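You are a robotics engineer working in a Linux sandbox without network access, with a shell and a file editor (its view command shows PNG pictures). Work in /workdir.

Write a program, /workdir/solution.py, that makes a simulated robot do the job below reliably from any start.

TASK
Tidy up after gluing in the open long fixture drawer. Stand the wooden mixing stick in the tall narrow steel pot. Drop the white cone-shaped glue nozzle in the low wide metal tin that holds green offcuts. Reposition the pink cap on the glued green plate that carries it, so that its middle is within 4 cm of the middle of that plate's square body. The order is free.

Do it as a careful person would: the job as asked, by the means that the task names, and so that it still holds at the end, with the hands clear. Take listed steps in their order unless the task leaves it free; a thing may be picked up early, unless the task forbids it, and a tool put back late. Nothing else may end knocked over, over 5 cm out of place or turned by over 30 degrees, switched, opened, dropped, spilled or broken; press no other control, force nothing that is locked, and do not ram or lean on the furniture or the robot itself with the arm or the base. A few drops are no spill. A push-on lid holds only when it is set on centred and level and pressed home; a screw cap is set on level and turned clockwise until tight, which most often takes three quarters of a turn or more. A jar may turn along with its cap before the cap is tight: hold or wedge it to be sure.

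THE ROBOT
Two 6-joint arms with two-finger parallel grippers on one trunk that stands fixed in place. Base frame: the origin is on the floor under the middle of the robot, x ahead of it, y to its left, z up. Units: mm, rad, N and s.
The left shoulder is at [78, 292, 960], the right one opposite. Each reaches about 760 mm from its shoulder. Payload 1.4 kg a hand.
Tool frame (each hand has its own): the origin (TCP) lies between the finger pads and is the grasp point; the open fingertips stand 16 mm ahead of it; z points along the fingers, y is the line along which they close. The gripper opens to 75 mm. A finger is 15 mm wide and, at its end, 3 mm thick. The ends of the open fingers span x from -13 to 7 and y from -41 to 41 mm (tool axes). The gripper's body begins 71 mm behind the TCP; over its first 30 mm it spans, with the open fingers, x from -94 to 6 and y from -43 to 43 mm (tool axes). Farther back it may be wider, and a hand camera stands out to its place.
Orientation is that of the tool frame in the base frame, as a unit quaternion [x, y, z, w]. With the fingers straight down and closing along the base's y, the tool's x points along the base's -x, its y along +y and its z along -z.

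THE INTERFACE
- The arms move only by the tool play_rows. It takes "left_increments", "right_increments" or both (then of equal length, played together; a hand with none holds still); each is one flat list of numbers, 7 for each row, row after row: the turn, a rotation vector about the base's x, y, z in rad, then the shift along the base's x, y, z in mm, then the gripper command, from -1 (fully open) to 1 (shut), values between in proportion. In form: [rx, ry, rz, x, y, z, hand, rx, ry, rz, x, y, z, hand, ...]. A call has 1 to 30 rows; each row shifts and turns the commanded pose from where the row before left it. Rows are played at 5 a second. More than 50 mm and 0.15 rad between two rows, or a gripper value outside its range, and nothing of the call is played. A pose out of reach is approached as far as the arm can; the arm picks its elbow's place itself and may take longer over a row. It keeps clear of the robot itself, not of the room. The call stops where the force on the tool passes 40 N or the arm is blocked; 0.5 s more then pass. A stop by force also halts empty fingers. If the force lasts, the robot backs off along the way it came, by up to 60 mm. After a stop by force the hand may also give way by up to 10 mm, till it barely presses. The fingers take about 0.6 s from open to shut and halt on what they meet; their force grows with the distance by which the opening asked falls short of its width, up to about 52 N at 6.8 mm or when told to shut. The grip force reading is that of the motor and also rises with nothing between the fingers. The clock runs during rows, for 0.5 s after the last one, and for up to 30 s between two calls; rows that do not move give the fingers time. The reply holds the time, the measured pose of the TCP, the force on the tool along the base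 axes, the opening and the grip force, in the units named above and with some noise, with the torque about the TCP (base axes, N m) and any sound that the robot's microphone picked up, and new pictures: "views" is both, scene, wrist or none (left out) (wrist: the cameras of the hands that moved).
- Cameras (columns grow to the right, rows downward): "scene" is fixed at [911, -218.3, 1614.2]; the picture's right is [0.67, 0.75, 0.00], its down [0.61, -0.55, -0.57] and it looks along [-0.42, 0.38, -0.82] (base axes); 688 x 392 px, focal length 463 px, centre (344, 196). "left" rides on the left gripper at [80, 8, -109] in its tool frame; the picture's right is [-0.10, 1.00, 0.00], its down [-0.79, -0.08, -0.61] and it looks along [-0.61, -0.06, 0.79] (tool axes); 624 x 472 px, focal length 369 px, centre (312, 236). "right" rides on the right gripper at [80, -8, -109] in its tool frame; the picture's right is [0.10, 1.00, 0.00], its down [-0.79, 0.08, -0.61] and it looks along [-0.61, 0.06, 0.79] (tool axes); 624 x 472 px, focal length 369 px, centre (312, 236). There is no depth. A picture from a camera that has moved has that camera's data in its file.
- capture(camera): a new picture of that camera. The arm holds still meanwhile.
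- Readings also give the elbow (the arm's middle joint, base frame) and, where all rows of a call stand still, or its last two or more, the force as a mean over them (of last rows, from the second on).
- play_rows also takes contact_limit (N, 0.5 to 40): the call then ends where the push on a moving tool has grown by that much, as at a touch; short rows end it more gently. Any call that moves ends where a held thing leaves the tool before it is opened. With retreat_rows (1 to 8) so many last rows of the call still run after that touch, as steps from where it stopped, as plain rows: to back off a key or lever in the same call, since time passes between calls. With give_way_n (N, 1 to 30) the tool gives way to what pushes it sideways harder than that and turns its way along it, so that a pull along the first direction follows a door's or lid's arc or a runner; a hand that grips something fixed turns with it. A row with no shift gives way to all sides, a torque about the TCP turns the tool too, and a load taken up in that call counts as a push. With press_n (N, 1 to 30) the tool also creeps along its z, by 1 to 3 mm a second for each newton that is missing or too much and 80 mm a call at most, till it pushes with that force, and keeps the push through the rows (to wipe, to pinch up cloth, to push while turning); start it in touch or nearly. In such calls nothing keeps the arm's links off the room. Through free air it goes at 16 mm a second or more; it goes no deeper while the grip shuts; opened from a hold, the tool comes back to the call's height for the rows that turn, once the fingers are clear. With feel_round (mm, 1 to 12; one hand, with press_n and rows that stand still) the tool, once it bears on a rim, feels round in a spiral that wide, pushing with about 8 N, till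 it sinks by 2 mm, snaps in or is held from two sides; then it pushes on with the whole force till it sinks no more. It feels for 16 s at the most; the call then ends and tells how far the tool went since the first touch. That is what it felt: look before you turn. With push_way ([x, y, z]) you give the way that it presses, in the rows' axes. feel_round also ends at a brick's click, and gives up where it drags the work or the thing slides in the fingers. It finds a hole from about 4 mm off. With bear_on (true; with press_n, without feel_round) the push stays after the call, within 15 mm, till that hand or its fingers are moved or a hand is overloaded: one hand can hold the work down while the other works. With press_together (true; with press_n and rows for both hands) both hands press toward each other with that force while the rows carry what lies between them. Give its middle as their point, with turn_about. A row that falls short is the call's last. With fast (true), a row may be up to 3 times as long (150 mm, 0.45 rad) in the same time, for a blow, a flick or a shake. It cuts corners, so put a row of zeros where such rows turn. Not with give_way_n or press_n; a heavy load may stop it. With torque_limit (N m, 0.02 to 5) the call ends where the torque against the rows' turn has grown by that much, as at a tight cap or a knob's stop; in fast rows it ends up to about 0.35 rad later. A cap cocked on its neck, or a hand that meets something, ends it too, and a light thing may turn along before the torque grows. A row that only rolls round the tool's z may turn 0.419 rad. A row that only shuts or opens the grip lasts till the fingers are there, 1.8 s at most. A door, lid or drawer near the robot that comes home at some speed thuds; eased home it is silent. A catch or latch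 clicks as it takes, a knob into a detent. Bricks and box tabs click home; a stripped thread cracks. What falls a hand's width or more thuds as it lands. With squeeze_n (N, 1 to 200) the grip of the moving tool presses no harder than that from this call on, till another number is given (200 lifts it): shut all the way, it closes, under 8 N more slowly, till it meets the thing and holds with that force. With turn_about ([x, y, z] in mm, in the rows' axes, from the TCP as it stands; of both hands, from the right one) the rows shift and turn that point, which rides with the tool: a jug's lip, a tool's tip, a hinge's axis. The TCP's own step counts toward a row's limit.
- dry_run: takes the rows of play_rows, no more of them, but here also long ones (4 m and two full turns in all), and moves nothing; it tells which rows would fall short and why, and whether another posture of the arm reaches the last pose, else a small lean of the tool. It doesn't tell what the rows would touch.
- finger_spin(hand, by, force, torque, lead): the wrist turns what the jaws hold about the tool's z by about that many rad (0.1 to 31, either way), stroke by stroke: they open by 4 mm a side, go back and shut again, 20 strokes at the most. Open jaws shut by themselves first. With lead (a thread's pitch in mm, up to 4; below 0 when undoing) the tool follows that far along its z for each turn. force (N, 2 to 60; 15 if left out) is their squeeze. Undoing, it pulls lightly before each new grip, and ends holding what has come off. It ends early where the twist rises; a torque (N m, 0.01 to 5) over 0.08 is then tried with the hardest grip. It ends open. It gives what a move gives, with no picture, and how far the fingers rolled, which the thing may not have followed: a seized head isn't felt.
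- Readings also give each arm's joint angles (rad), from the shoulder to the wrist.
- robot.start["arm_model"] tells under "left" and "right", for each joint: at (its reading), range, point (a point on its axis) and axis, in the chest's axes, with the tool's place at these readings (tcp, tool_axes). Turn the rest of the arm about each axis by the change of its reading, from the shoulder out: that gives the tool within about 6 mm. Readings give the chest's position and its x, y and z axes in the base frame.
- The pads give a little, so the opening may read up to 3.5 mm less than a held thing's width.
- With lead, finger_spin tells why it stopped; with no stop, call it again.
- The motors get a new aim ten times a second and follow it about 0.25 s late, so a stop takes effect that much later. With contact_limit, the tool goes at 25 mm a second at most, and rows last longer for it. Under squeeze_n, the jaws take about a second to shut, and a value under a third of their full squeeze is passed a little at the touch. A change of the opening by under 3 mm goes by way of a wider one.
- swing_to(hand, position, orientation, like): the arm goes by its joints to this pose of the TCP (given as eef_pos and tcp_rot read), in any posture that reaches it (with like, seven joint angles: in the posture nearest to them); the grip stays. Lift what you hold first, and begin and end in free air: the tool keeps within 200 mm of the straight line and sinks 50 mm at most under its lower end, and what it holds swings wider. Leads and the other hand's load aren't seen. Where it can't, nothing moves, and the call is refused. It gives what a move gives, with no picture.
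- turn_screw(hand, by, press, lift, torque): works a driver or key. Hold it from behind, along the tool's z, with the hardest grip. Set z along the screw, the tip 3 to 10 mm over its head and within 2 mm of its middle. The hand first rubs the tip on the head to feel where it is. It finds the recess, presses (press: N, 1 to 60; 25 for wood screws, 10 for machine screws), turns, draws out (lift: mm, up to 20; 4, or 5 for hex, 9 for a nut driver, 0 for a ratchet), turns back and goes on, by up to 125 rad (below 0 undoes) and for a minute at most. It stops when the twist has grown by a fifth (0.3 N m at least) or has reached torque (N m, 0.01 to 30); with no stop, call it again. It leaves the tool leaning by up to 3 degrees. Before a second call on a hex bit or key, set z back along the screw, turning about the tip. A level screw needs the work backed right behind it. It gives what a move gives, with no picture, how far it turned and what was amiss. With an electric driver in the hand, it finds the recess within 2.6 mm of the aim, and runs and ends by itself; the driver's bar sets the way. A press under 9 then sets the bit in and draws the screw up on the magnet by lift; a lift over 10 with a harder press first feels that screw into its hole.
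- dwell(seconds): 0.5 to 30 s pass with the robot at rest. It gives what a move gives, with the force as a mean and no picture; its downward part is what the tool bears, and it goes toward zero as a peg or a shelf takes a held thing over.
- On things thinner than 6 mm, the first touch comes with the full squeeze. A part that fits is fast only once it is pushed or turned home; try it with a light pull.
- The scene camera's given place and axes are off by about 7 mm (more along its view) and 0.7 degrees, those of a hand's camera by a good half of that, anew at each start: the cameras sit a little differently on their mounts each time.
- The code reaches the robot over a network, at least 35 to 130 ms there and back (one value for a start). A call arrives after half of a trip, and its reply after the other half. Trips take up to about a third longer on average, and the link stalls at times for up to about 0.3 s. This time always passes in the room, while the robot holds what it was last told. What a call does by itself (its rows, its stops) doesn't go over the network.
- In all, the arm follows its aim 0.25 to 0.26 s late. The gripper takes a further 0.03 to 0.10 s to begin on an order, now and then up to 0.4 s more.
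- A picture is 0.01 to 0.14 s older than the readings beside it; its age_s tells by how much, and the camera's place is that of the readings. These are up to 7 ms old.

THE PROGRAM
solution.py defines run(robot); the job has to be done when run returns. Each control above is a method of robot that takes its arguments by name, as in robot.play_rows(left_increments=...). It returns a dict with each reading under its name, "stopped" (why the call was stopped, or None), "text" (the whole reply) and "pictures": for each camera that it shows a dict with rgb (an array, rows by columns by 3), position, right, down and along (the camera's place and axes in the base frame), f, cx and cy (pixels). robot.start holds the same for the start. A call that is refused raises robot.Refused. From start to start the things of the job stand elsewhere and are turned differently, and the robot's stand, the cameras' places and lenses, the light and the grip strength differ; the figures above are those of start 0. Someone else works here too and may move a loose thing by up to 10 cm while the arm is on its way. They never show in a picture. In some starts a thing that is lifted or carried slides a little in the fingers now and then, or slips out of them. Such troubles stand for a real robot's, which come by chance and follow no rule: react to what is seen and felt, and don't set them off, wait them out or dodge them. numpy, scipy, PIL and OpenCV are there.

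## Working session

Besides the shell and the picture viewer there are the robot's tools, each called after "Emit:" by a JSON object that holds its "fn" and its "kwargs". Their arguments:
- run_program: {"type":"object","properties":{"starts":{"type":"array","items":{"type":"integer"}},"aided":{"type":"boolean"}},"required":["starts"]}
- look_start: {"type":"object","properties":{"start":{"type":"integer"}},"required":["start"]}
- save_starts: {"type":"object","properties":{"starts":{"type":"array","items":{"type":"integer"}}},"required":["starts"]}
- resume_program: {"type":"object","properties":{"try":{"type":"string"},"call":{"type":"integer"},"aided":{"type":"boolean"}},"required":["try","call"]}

Start 0 reads:
t: 0.0
left_eef_pos: [274.2, 191.1, 1026.1]
left_tcp_rot: [0.002, 1.0, 0.002, 0.002]
left_ft_force: [-1.3, 1.0, 0.0]
left_wrist_torque: [0.01, 0.01, -0.03]
left_width: 74.9
left_finger_force: 0.1
left_joint angles: [0.401, 0.044, 0.0, 1.597, 1.499, 1.576, 0.398]
left_elbow: [90.5, 288.5, 1225.5]
right_eef_pos: [260.3, -78.1, 1026.4]
right_tcp_rot: [-0.002, 1.0, 0.003, -0.002]
right_ft_force: [-0.5, -1.3, 0.4]
right_wrist_torque: [-0.05, 0.04, -0.01]
right_width: 75.2
right_finger_force: 0.0
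right_joint angles: [0.735, 0.239, 0.0, 1.372, 1.529, 1.562, 0.73]
right_elbow: [118.8, -247.4, 1214.4]
chest position: [-0.0, -0.1, 960.0]
chest axes: [[1.0, 0.0, 0.0], [0.0, 1.0, 0.0], [0.0, 0.0, 1.0]]
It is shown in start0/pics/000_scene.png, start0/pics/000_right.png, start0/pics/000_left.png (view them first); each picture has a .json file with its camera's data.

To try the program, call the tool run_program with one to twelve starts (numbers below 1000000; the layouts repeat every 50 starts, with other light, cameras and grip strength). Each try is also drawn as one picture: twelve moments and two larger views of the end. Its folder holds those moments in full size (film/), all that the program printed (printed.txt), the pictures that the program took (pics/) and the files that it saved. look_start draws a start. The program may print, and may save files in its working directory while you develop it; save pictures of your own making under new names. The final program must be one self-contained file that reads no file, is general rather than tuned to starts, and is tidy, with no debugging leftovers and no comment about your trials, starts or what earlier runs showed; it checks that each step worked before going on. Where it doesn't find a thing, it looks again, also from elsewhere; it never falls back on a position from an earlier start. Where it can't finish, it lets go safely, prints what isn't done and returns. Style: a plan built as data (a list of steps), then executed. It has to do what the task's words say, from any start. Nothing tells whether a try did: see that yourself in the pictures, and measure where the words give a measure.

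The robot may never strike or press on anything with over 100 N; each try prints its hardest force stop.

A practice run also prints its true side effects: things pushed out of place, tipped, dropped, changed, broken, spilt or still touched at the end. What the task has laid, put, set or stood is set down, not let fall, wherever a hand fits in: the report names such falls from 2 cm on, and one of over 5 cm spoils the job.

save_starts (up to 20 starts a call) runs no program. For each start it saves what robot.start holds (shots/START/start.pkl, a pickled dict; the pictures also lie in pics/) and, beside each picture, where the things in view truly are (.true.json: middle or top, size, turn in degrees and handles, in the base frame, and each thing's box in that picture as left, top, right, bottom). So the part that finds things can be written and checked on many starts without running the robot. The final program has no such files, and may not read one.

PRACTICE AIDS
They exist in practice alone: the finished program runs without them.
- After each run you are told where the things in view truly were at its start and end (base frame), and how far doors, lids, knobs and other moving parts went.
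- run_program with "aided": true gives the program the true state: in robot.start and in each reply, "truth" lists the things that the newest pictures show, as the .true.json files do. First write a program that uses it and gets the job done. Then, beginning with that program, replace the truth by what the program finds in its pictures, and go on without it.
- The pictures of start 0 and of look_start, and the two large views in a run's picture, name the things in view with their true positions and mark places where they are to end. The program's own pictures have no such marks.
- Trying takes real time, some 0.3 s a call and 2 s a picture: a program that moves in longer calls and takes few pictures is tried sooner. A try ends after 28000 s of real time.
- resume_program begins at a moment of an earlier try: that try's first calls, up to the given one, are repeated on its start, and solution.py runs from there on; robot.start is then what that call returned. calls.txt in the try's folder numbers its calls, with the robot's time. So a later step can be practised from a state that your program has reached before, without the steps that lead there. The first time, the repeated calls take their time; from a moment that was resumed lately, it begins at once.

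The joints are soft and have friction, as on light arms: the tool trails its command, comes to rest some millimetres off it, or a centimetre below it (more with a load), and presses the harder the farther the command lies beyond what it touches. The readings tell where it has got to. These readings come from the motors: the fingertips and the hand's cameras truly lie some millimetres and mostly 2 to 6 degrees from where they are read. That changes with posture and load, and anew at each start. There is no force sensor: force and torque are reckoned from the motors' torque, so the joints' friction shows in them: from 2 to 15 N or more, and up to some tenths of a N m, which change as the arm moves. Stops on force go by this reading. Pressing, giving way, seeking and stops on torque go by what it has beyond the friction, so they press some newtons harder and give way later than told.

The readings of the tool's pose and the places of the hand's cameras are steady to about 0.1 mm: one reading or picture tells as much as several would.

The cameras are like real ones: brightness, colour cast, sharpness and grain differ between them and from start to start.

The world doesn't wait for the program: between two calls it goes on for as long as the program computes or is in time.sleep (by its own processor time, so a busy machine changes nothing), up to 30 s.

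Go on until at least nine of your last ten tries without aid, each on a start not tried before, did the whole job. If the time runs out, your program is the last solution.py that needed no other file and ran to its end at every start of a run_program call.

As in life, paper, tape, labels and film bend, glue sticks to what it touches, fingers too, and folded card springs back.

```bash
cd /workdir; ls -laR . | head -50; for f in start0/pics/*.json; do echo $f; cat $f; echo; done; nproc; free -g; python3 -V; pip list 2>/dev/null
```

```text
.:
total 16
drwxr-xr-x  4 agent agent 4096 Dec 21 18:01 .
drwxr-xr-x 22 root  root  4096 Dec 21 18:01 ..
drwxr-xr-x  2 agent agent 4096 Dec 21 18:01 pics
drwxr-xr-x  3 agent agent 4096 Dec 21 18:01 start0

./pics:
total 8
drwxr-xr-x 2 agent agent 4096 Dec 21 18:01 .
drwxr-xr-x 4 agent agent 4096 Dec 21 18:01 ..

./start0:
total 12
drwxr-xr-x 3 agent agent 4096 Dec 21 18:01 .
drwxr-xr-x 4 agent agent 4096 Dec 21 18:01 ..
drwxr-xr-x 2 agent agent 4096 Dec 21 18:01 pics

./start0/pics:
total 1136
drwxr-xr-x 2 agent agent   4096 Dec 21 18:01 .
drwxr-xr-x 3 agent agent   4096 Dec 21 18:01 ..
-rw-r--r-- 1 agent agent    194 Jan  1  1970 000_left.json
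-rw-r--r-- 1 agent agent 356032 Jan  1  1970 000_left.png
-rw-r--r-- 1 agent agent    196 Jan  1  1970 000_right.json
-rw-r--r-- 1 agent agent 408111 Jan  1  1970 000_right.png
-rw-r--r-- 1 agent agent    196 Jan  1  1970 000_scene.json
-rw-r--r-- 1 agent agent 373264 Jan  1  1970 000_scene.png
start0/pics/000_left.json
{"position": [194.0, 199.0, 1134.8], "right": [0.1016, 0.9948, 0.0038], "down": [0.7843, -0.0825, 0.6149], "along": [0.612, -0.0594, -0.7886], "f": 368.6, "cx": 312.0, "cy": 236.0, "age_s": 0.1}
start0/pics/000_right.json
{"position": [180.2, -86.5, 1136.1], "right": [-0.1003, 0.9949, 0.0073], "down": [0.7887, 0.0749, 0.6103], "along": [0.6066, 0.0669, -0.7921], "f": 368.6, "cx": 312.0, "cy": 236.0, "age_s": 0.098}
start0/pics/000_scene.json
{"position": [911.0, -218.3, 1614.2], "right": [0.6655, 0.7464, 0.0], "down": [0.6145, -0.5479, -0.5677], "along": [-0.4237, 0.3778, -0.8232], "f": 463.3, "cx": 344.0, "cy": 196.0, "age_s": 0.113}
2
               total        used        free      shared  buff/cache   available
Mem:               3           0           3           0           0           3
Swap:              0           0           0
Python 3.13.15
```

View /workdir/start0/pics/000_scene.png

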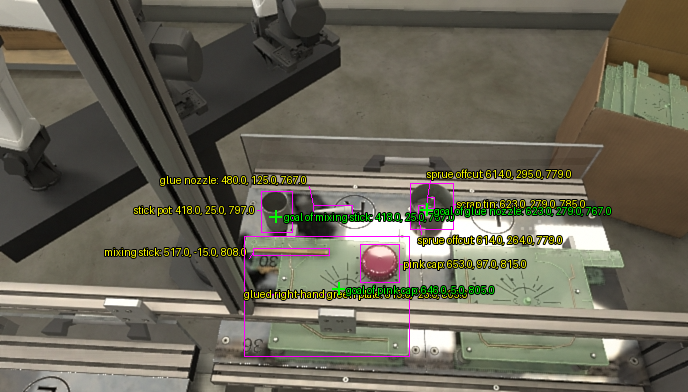

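View /workdir/start0/pics/000_right.png

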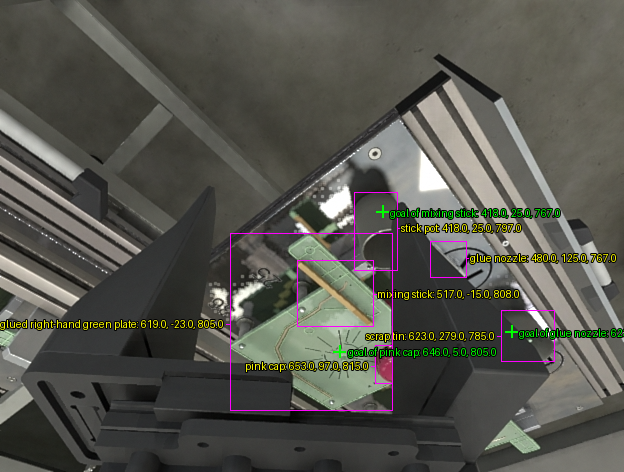

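View /workdir/start0/pics/000_left.png

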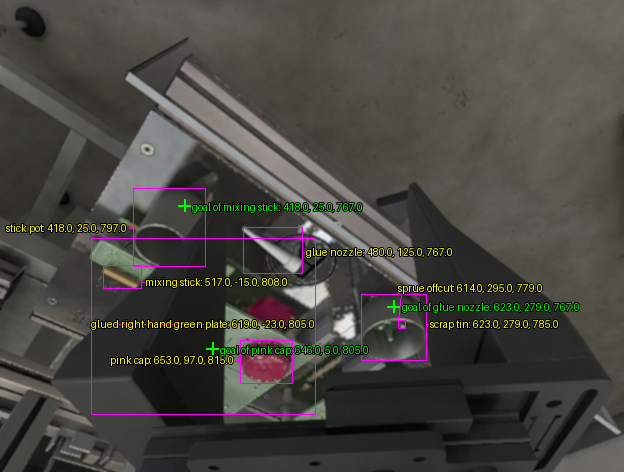

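Emit:
{"fn": "save_starts", "kwargs": {"starts": [0,1,2,3,4,5,6,7,8,9,10,11,12,13,14,15,16,17,18,19]}}

```text
shots/0: start.pkl, pics/000_scene.true.json, pics/000_right.true.json, pics/000_left.true.json
shots/1: start.pkl, pics/000_scene.true.json, pics/000_right.true.json, pics/000_left.true.json
shots/2: start.pkl, pics/000_scene.true.json, pics/000_right.true.json, pics/000_left.true.json
shots/3: start.pkl, pics/000_scene.true.json, pics/000_right.true.json, pics/000_left.true.json
shots/4: start.pkl, pics/000_scene.true.json, pics/000_right.true.json, pics/000_left.true.json
shots/5: start.pkl, pics/000_scene.true.json, pics/000_right.true.json, pics/000_left.true.json
shots/6: start.pkl, pics/000_scene.true.json, pics/000_right.true.json, pics/000_left.true.json
shots/7: start.pkl, pics/000_scene.true.json, pics/000_right.true.json, pics/000_left.true.json
shots/8: start.pkl, pics/000_scene.true.json, pics/000_right.true.json, pics/000_left.true.json
shots/9: start.pkl, pics/000_scene.true.json, pics/000_right.true.json, pics/000_left.true.json
shots/10: start.pkl, pics/000_scene.true.json, pics/000_right.true.json, pics/000_left.true.json
shots/11: start.pkl, pics/000_scene.true.json, pics/000_right.true.json, pics/000_left.true.json
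shots/12: start.pkl, pics/000_scene.true.json, pics/000_right.true.json, pics/000_left.true.json
shots/13: start.pkl, pics/000_scene.true.json, pics/000_right.true.json, pics/000_left.true.json
shots/14: start.pkl, pics/000_scene.true.json, pics/000_right.true.json, pics/000_left.true.json
shots/15: start.pkl, pics/000_scene.true.json, pics/000_right.true.json, pics/000_left.true.json
shots/16: start.pkl, pics/000_scene.true.json, pics/000_right.true.json, pics/000_left.true.json
shots/17: start.pkl, pics/000_scene.true.json, pics/000_right.true.json, pics/000_left.true.json
shots/18: start.pkl, pics/000_scene.true.json, pics/000_right.true.json, pics/000_left.true.json
shots/19: start.pkl, pics/000_scene.true.json, pics/000_right.true.json, pics/000_left.true.json
```

```bash
cd /workdir; ls -R shots/0; for f in shots/0/pics/*.true.json; do echo $f; cat $f; echo; done; python3 -c "
import pickle,pprint
d=pickle.load(open('shots/0/start.pkl','rb'))
for k,v in d.items():
    if k=='pictures':
        for c,p in v.items(): print(c,{a:(b.shape if hasattr(b,'shape') and a=='rgb' else b) for a,b in p.items()})
    else: print(k,':'); pprint.pprint(v,width=200)
"; python3 -c "
import numpy,scipy,PIL,cv2;print(numpy.__version__,scipy.__version__,PIL.__version__,cv2.__version__)
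import importlib
for m in ['torch','sklearn','matplotlib','skimage','numba','jax','mujoco']:
    try: importlib.import_module(m); print(m,'ok')
    except Exception as e: print(m,'no')
"; which gcc g++ cc clang; lscpu | head -30
```

```text
shots/0:
pics
start.pkl

shots/0/pics:
000_left.json
000_left.png
000_left.true.json
000_right.json
000_right.png
000_right.true.json
000_scene.json
000_scene.png
000_scene.true.json
shots/0/pics/000_left.true.json
{"time_s": 0.0, "things": [{"name": "mixing stick", "centre": [517.0, -15.0, 808.0], "size": [8.0, 8.0, 150.0], "yaw": -45.0, "tilt": 90, "foot_top_z": [804.0, 812.0], "box": [103, 265, 141, 288]}, {"name": "stick pot", "centre": [418.0, 25.0, 797.0], "size": [56.0, 56.0, 75.0], "yaw": 156.0, "tilt": 0, "foot_top_z": [760.0, 835.0], "box": [133, 188, 205, 266]}, {"name": "glue nozzle", "centre": [480.0, 125.0, 767.0], "size": [21.0, 21.0, 85.0], "yaw": -45.0, "tilt": 97, "foot_top_z": [749.0, 785.0], "box": [243, 227, 302, 273]}, {"name": "scrap tin", "centre": [623.0, 279.0, 785.0], "size": [90.0, 88.0, 50.0], "yaw": -121.0, "tilt": 0, "foot_top_z": [760.0, 810.0], "box": [361, 294, 426, 360]}, {"name": "pink cap", "centre": [653.0, 97.0, 815.0], "size": [73.0, 72.0, 26.0], "yaw": -45.0, "tilt": 0, "foot_top_z": [802.0, 828.0], "box": [240, 340, 292, 383]}, {"name": "glued right-hand green plate", "centre": [619.0, -23.0, 805.0], "size": [223.0, 323.0, 15.0], "yaw": -45.0, "tilt": 0, "foot_top_z": [798.0, 813.0], "box": [91, 238, 315, 414]}, {"name": "sprue offcut", "centre": [614.0, 264.0, 779.0], "size": [14.0, 14.0, 30.0], "yaw": -121.0, "tilt": 0, "foot_top_z": [764.0, 794.0]}, {"name": "sprue offcut", "centre": [614.0, 295.0, 779.0], "size": [14.0, 14.0, 30.0], "yaw": -121.0, "tilt": 0, "foot_top_z": [764.0, 794.0],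 "box": [398, 320, 405, 328]}]}
shots/0/pics/000_right.true.json
{"time_s": 0.0, "things": [{"name": "mixing stick", "centre": [517.0, -15.0, 808.0], "size": [8.0, 8.0, 150.0], "yaw": -45.0, "tilt": 90, "foot_top_z": [804.0, 812.0], "box": [297, 260, 373, 326]}, {"name": "stick pot", "centre": [418.0, 25.0, 797.0], "size": [56.0, 56.0, 75.0], "yaw": 156.0, "tilt": 0, "foot_top_z": [760.0, 835.0], "box": [354, 192, 397, 270]}, {"name": "glue nozzle", "centre": [480.0, 125.0, 767.0], "size": [21.0, 21.0, 85.0], "yaw": -45.0, "tilt": 97, "foot_top_z": [749.0, 785.0], "box": [430, 241, 466, 277]}, {"name": "scrap tin", "centre": [623.0, 279.0, 785.0], "size": [90.0, 88.0, 50.0], "yaw": -121.0, "tilt": 0, "foot_top_z": [760.0, 810.0], "box": [501, 310, 554, 361]}, {"name": "pink cap", "centre": [653.0, 97.0, 815.0], "size": [73.0, 72.0, 26.0], "yaw": -45.0, "tilt": 0, "foot_top_z": [802.0, 828.0], "box": [375, 345, 392, 383]}, {"name": "glued right-hand green plate", "centre": [619.0, -23.0, 805.0], "size": [223.0, 323.0, 15.0], "yaw": -45.0, "tilt": 0, "foot_top_z": [798.0, 813.0], "box": [230, 233, 392, 410]}, {"name": "sprue offcut", "centre": [614.0, 264.0, 779.0], "size": [14.0, 14.0, 30.0], "yaw": -121.0, "tilt": 0, "foot_top_z": [764.0, 794.0]}, {"name": "sprue offcut", "centre": [614.0, 295.0, 779.0], "size": [14.0, 14.0, 30.0], "yaw": -121.0, "tilt": 0, "foot_top_z": [764.0, 794.0]}]}
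shots/0/pics/000_scene.true.json
{"time_s": 0.0, "things": [{"name": "mixing stick", "centre": [517.0, -15.0, 808.0], "size": [8.0, 8.0, 150.0], "yaw": -45.0, "tilt": 90, "foot_top_z": [804.0, 812.0], "box": [253, 248, 329, 255]}, {"name": "stick pot", "centre": [418.0, 25.0, 797.0], "size": [56.0, 56.0, 75.0], "yaw": 156.0, "tilt": 0, "foot_top_z": [760.0, 835.0], "box": [261, 191, 292, 232]}, {"name": "glue nozzle", "centre": [480.0, 125.0, 767.0], "size": [21.0, 21.0, 85.0], "yaw": -45.0, "tilt": 97, "foot_top_z": [749.0, 785.0], "box": [313, 205, 352, 215]}, {"name": "scrap tin", "centre": [623.0, 279.0, 785.0], "size": [90.0, 88.0, 50.0], "yaw": -121.0, "tilt": 0, "foot_top_z": [760.0, 810.0], "box": [410, 183, 453, 229]}, {"name": "pink cap", "centre": [653.0, 97.0, 815.0], "size": [73.0, 72.0, 26.0], "yaw": -45.0, "tilt": 0, "foot_top_z": [802.0, 828.0], "box": [360, 244, 399, 282]}, {"name": "glued right-hand green plate", "centre": [619.0, -23.0, 805.0], "size": [223.0, 323.0, 15.0], "yaw": -45.0, "tilt": 0, "foot_top_z": [798.0, 813.0], "box": [244, 236, 409, 356]}, {"name": "sprue offcut", "centre": [614.0, 264.0, 779.0], "size": [14.0, 14.0, 30.0], "yaw": -121.0, "tilt": 0, "foot_top_z": [764.0, 794.0], "box": [418, 205, 424, 215]}, {"name": "sprue offcut", "centre": [614.0, 295.0, 779.0], "size": [14.0, 14.0, 30.0], "yaw": -121.0, "tilt": 0, "foot_top_z": [764.0, 794.0], "box": [427, 197, 434, 208]}]}
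stopped :
None
text :
('t: 0.0\n'
 'left_eef_pos: [274.2, 191.1, 1026.1]\n'
 'left_tcp_rot: [0.002, 1.0, 0.002, 0.002]\n'
 'left_ft_force: [-1.3, 1.0, 0.0]\n'
 'left_wrist_torque: [0.01, 0.01, -0.03]\n'
 'left_width: 74.9\n'
 'left_finger_force: 0.1\n'
 'left_joint angles: [0.401, 0.044, 0.0, 1.597, 1.499, 1.576, 0.398]\n'
 'left_elbow: [90.5, 288.5, 1225.5]\n'
 'right_eef_pos: [260.3, -78.1, 1026.4]\n'
 'right_tcp_rot: [-0.002, 1.0, 0.003, -0.002]\n'
 'right_ft_force: [-0.5, -1.3, 0.4]\n'
 'right_wrist_torque: [-0.05, 0.04, -0.01]\n'
 'right_width: 75.2\n'
 'right_finger_force: 0.0\n'
 'right_joint angles: [0.735, 0.239, 0.0, 1.372, 1.529, 1.562, 0.73]\n'
 'right_elbow: [118.8, -247.4, 1214.4]\n'
 'chest position: [-0.0, -0.1, 960.0]\n'
 'chest axes: [[1.0, 0.0, 0.0], [0.0, 1.0, 0.0], [0.0, 0.0, 1.0]]')
t :
0.0
left_eef_pos :
[274.2, 191.1, 1026.1]
left_tcp_rot :
[0.002, 1.0, 0.002, 0.002]
left_ft_force :
[-1.3, 1.0, 0.0]
left_wrist_torque :
[0.01, 0.01, -0.03]
left_width :
74.9
left_finger_force :
0.1
left_joint angles :
[0.401, 0.044, 0.0, 1.597, 1.499, 1.576, 0.398]
left_elbow :
[90.5, 288.5, 1225.5]
right_eef_pos :
[260.3, -78.1, 1026.4]
right_tcp_rot :
[-0.002, 1.0, 0.003, -0.002]
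right_ft_force :
[-0.5, -1.3, 0.4]
right_wrist_torque :
[-0.05, 0.04, -0.01]
right_width :
75.2
right_finger_force :
0.0
right_joint angles :
[0.735, 0.239, 0.0, 1.372, 1.529, 1.562, 0.73]
right_elbow :
[118.8, -247.4, 1214.4]
chest position :
[-0.0, -0.1, 960.0]
chest axes :
[[1.0, 0.0, 0.0], [0.0, 1.0, 0.0], [0.0, 0.0, 1.0]]
scene {'position': array([ 911. , -218.3, 1614.2]), 'right': array([0.6655, 0.7464, 0.    ]), 'down': array([ 0.6145, -0.5479, -0.5677]), 'along': array([-0.4237,  0.3778, -0.8232]), 'f': 463.3, 'cx': 344.0, 'cy': 196.0, 'age_s': 0.113, 'rgb': (392, 688, 3)}
right {'position': array([ 180.2,  -86.5, 1136.1]), 'right': array([-0.1003,  0.9949,  0.0073]), 'down': array([0.7887, 0.0749, 0.6103]), 'along': array([ 0.6066,  0.0669, -0.7921]), 'f': 368.6, 'cx': 312.0, 'cy': 236.0, 'age_s': 0.098, 'rgb': (472, 624, 3)}
left {'position': array([ 194. ,  199. , 1134.8]), 'right': array([0.1016, 0.9948, 0.0038]), 'down': array([ 0.7843, -0.0825,  0.6149]), 'along': array([ 0.612 , -0.0594, -0.7886]), 'f': 368.6, 'cx': 312.0, 'cy': 236.0, 'age_s': 0.1, 'rgb': (472, 624, 3)}
arm_model :
{'left': {'at': [0.40177, 0.04346, 0.0, 1.59715, 1.50011, 1.57533, 0.39863],
          'axis': [[0.0, 0.0, -1.0], [0.391, 0.9204, 0.0], [0.0, 0.0, 0.0], [0.391, 0.9204, 0.0], [0.391, 0.9204, 0.0], [0.9204, -0.391, 0.0009], [-0.0026, -0.0038, 1.0]],
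          'point': [[60.0, 300.0, -40.9], [78.4, 292.2, 0.0], [78.4, 292.2, 0.0], [89.0, 287.7, 263.8], [317.8, 190.5, 306.5], [354.2, 175.0, 232.6], [317.9, 190.6, 197.2]],
          'range': [[-2.58309, 3.01942], [-1.53589, 2.05949], [0.0, 0.0], [0.03491, 3.05433], [-1.53589, 1.53589], [0.03491, 3.10669], [-2.05949, 2.05949]],
          'slides': [False, False, False, False, False, False, False],
          'tcp': [274.3, 191.2, 66.1],
          'tool_axes': [[-1.0, 0.0031, -0.0026], [0.0031, 1.0, 0.0038], [0.0026, 0.0038, -1.0]]},
 'right': {'at': [0.73409, 0.23928, 0.0, 1.37131, 1.52908, 1.56259, 0.73025],
           'axis': [[0.0, 0.0, 1.0], [-0.6699, 0.7424, 0.0], [0.0, 0.0, 0.0], [-0.6699, 0.7424, 0.0], [-0.6699, 0.7424, 0.0], [-0.7424, -0.6699, -0.0018], [-0.0042, 0.0073, -1.0]],
           'point': [[60.0, -300.0, -40.9], [74.8, -286.6, 0.0], [74.8, -286.6, 0.0], [121.3, -244.7, 256.5], [304.8, -79.1, 306.6], [334.3, -52.5, 232.7], [304.8, -78.7, 197.3]],
           'range': [[-2.58309, 3.01942], [-1.53589, 2.05949], [0.0, 0.0], [0.03491, 3.05433], [-1.53589, 1.53589], [0.03491, 3.10669], [-2.05949, 2.05949]],
           'slides': [False, False, False, False, False, False, False],
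           'tcp': [260.2, -77.9, 66.5],
           'tool_axes': [[-1.0, -0.0038, 0.0042], [-0.0038, 1.0, 0.0073], [-0.0042, 0.0073, -1.0]]}}
2.3.5 1.16.1 12.3.0 4.12.0
torch no
sklearn no
matplotlib no
skimage no
numba no
jax no
mujoco okwhich: no gcc in (/usr/local/sbin:/usr/local/bin:/usr/sbin:/usr/bin:/sbin:/bin)
which: no g++ in (/usr/local/sbin:/usr/local/bin:/usr/sbin:/usr/bin:/sbin:/bin)
which: no cc in (/usr/local/sbin:/usr/local/bin:/usr/sbin:/usr/bin:/sbin:/bin)
which: no clang in (/usr/local/sbin:/usr/local/bin:/usr/sbin:/usr/bin:/sbin:/bin)
bash: lscpu: command not found
```

Emit:
{"fn": "save_starts", "kwargs": {"starts": [20,21,22,23,24,25,26,27,28,29,30,31,32,33,34,35,36,37,38,39]}}

```text
shots/20: start.pkl, pics/000_scene.true.json, pics/000_right.true.json, pics/000_left.true.json
shots/21: start.pkl, pics/000_scene.true.json, pics/000_right.true.json, pics/000_left.true.json
shots/22: start.pkl, pics/000_scene.true.json, pics/000_right.true.json, pics/000_left.true.json
shots/23: start.pkl, pics/000_scene.true.json, pics/000_right.true.json, pics/000_left.true.json
shots/24: start.pkl, pics/000_scene.true.json, pics/000_right.true.json, pics/000_left.true.json
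shots/25: start.pkl, pics/000_scene.true.json, pics/000_right.true.json, pics/000_left.true.json
shots/26: start.pkl, pics/000_scene.true.json, pics/000_right.true.json, pics/000_left.true.json
shots/27: start.pkl, pics/000_scene.true.json, pics/000_right.true.json, pics/000_left.true.json
shots/28: start.pkl, pics/000_scene.true.json, pics/000_right.true.json, pics/000_left.true.json
shots/29: start.pkl, pics/000_scene.true.json, pics/000_right.true.json, pics/000_left.true.json
shots/30: start.pkl, pics/000_scene.true.json, pics/000_right.true.json, pics/000_left.true.json
shots/31: start.pkl, pics/000_scene.true.json, pics/000_right.true.json, pics/000_left.true.json
shots/32: start.pkl, pics/000_scene.true.json, pics/000_right.true.json, pics/000_left.true.json
shots/33: start.pkl, pics/000_scene.true.json, pics/000_right.true.json, pics/000_left.true.json
shots/34: start.pkl, pics/000_scene.true.json, pics/000_right.true.json, pics/000_left.true.json
shots/35: start.pkl, pics/000_scene.true.json, pics/000_right.true.json, pics/000_left.true.json
shots/36: start.pkl, pics/000_scene.true.json, pics/000_right.true.json, pics/000_left.true.json
shots/37: start.pkl, pics/000_scene.true.json, pics/000_right.true.json, pics/000_left.true.json
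shots/38: start.pkl, pics/000_scene.true.json, pics/000_right.true.json, pics/000_left.true.json
shots/39: start.pkl, pics/000_scene.true.json, pics/000_right.true.json, pics/000_left.true.json
```

```bash
cd /workdir; mkdir -p dev; cat > dev/tab.py <<'E'
import json,pickle,glob,numpy as np
for s in range(40):
    T={}
    for c in ['scene','left','right']:
        for t in json.load(open(f'shots/{s}/pics/000_{c}.true.json'))['things']:
            T.setdefault(t['name'],t)
    d=pickle.load(open(f'shots/{s}/start.pkl','rb'))
    print(s,'cam',d['pictures']['scene']['position'],d['pictures']['scene']['f'],d['pictures']['scene']['rgb'].shape,'L',d['left_eef_pos'],'R',d['right_eef_pos'], d['chest position'])
    for n,t in T.items():
        if n!='sprue offcut': print('    ',n,t['centre'],t['size'],t['yaw'],t['tilt'],t['foot_top_z'])
E
python3 dev/tab.py | head -150
python3 -c "
from PIL import Image
for k in range(2):
    W=Image.new('RGB',(688*3,392*4))
    for i in range(12):
        W.paste(Image.open(f'shots/{k*12+i}/pics/000_scene.png'),(688*(i%3),392*(i//3)))
    W.save(f'dev/m{k}.png')
im=Image.open('shots/0/pics/000_scene.png').crop((200,110,660,392)); im.resize((im.width*4,im.height*4),Image.LANCZOS).save('dev/a.png')
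"
```

```text
0 cam [ 911.  -218.3 1614.2] 463.3 (392, 688, 3) L [274.2, 191.1, 1026.1] R [260.3, -78.1, 1026.4] [-0.0, -0.1, 960.0]
     mixing stick [517.0, -15.0, 808.0] [8.0, 8.0, 150.0] -45.0 90 [804.0, 812.0]
     stick pot [418.0, 25.0, 797.0] [56.0, 56.0, 75.0] 156.0 0 [760.0, 835.0]
     glue nozzle [480.0, 125.0, 767.0] [21.0, 21.0, 85.0] -45.0 97 [749.0, 785.0]
     scrap tin [623.0, 279.0, 785.0] [90.0, 88.0, 50.0] -121.0 0 [760.0, 810.0]
     pink cap [653.0, 97.0, 815.0] [73.0, 72.0, 26.0] -45.0 0 [802.0, 828.0]
     glued right-hand green plate [619.0, -23.0, 805.0] [223.0, 323.0, 15.0] -45.0 0 [798.0, 813.0]
1 cam [ 310.5 -547.9 1564.1] 538.5 (392, 688, 3) L [314.1, 235.0, 1025.2] R [308.5, -300.5, 885.2] [-0.0, 0.1, 959.9]
     mixing stick [588.0, -15.0, 808.0] [8.0, 8.0, 150.0] -45.0 90 [804.0, 812.0]
     stick pot [489.0, 0.0, 797.0] [56.0, 56.0, 75.0] -139.0 0 [760.0, 835.0]
     glue nozzle [551.0, 125.0, 767.0] [21.0, 21.0, 85.0] -45.0 97 [749.0, 785.0]
     scrap tin [734.0, 338.0, 785.0] [90.0, 88.0, 50.0] -35.0 0 [760.0, 810.0]
     pink cap [724.0, 97.0, 815.0] [73.0, 72.0, 26.0] -45.0 0 [802.0, 828.0]
     glued right-hand green plate [689.0, -23.0, 805.0] [223.0, 323.0, 15.0] -45.0 0 [798.0, 813.0]Traceback (most recent call last):
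  File "/workdir/dev/tab.py", line 10, in <module>
    if n!='sprue offcut': print('    ',n,t['centre'],t['size'],t['yaw'],t['tilt'],t['foot_top_z'])
                                                     ~^^^^^^^^
KeyError: 'size'
```

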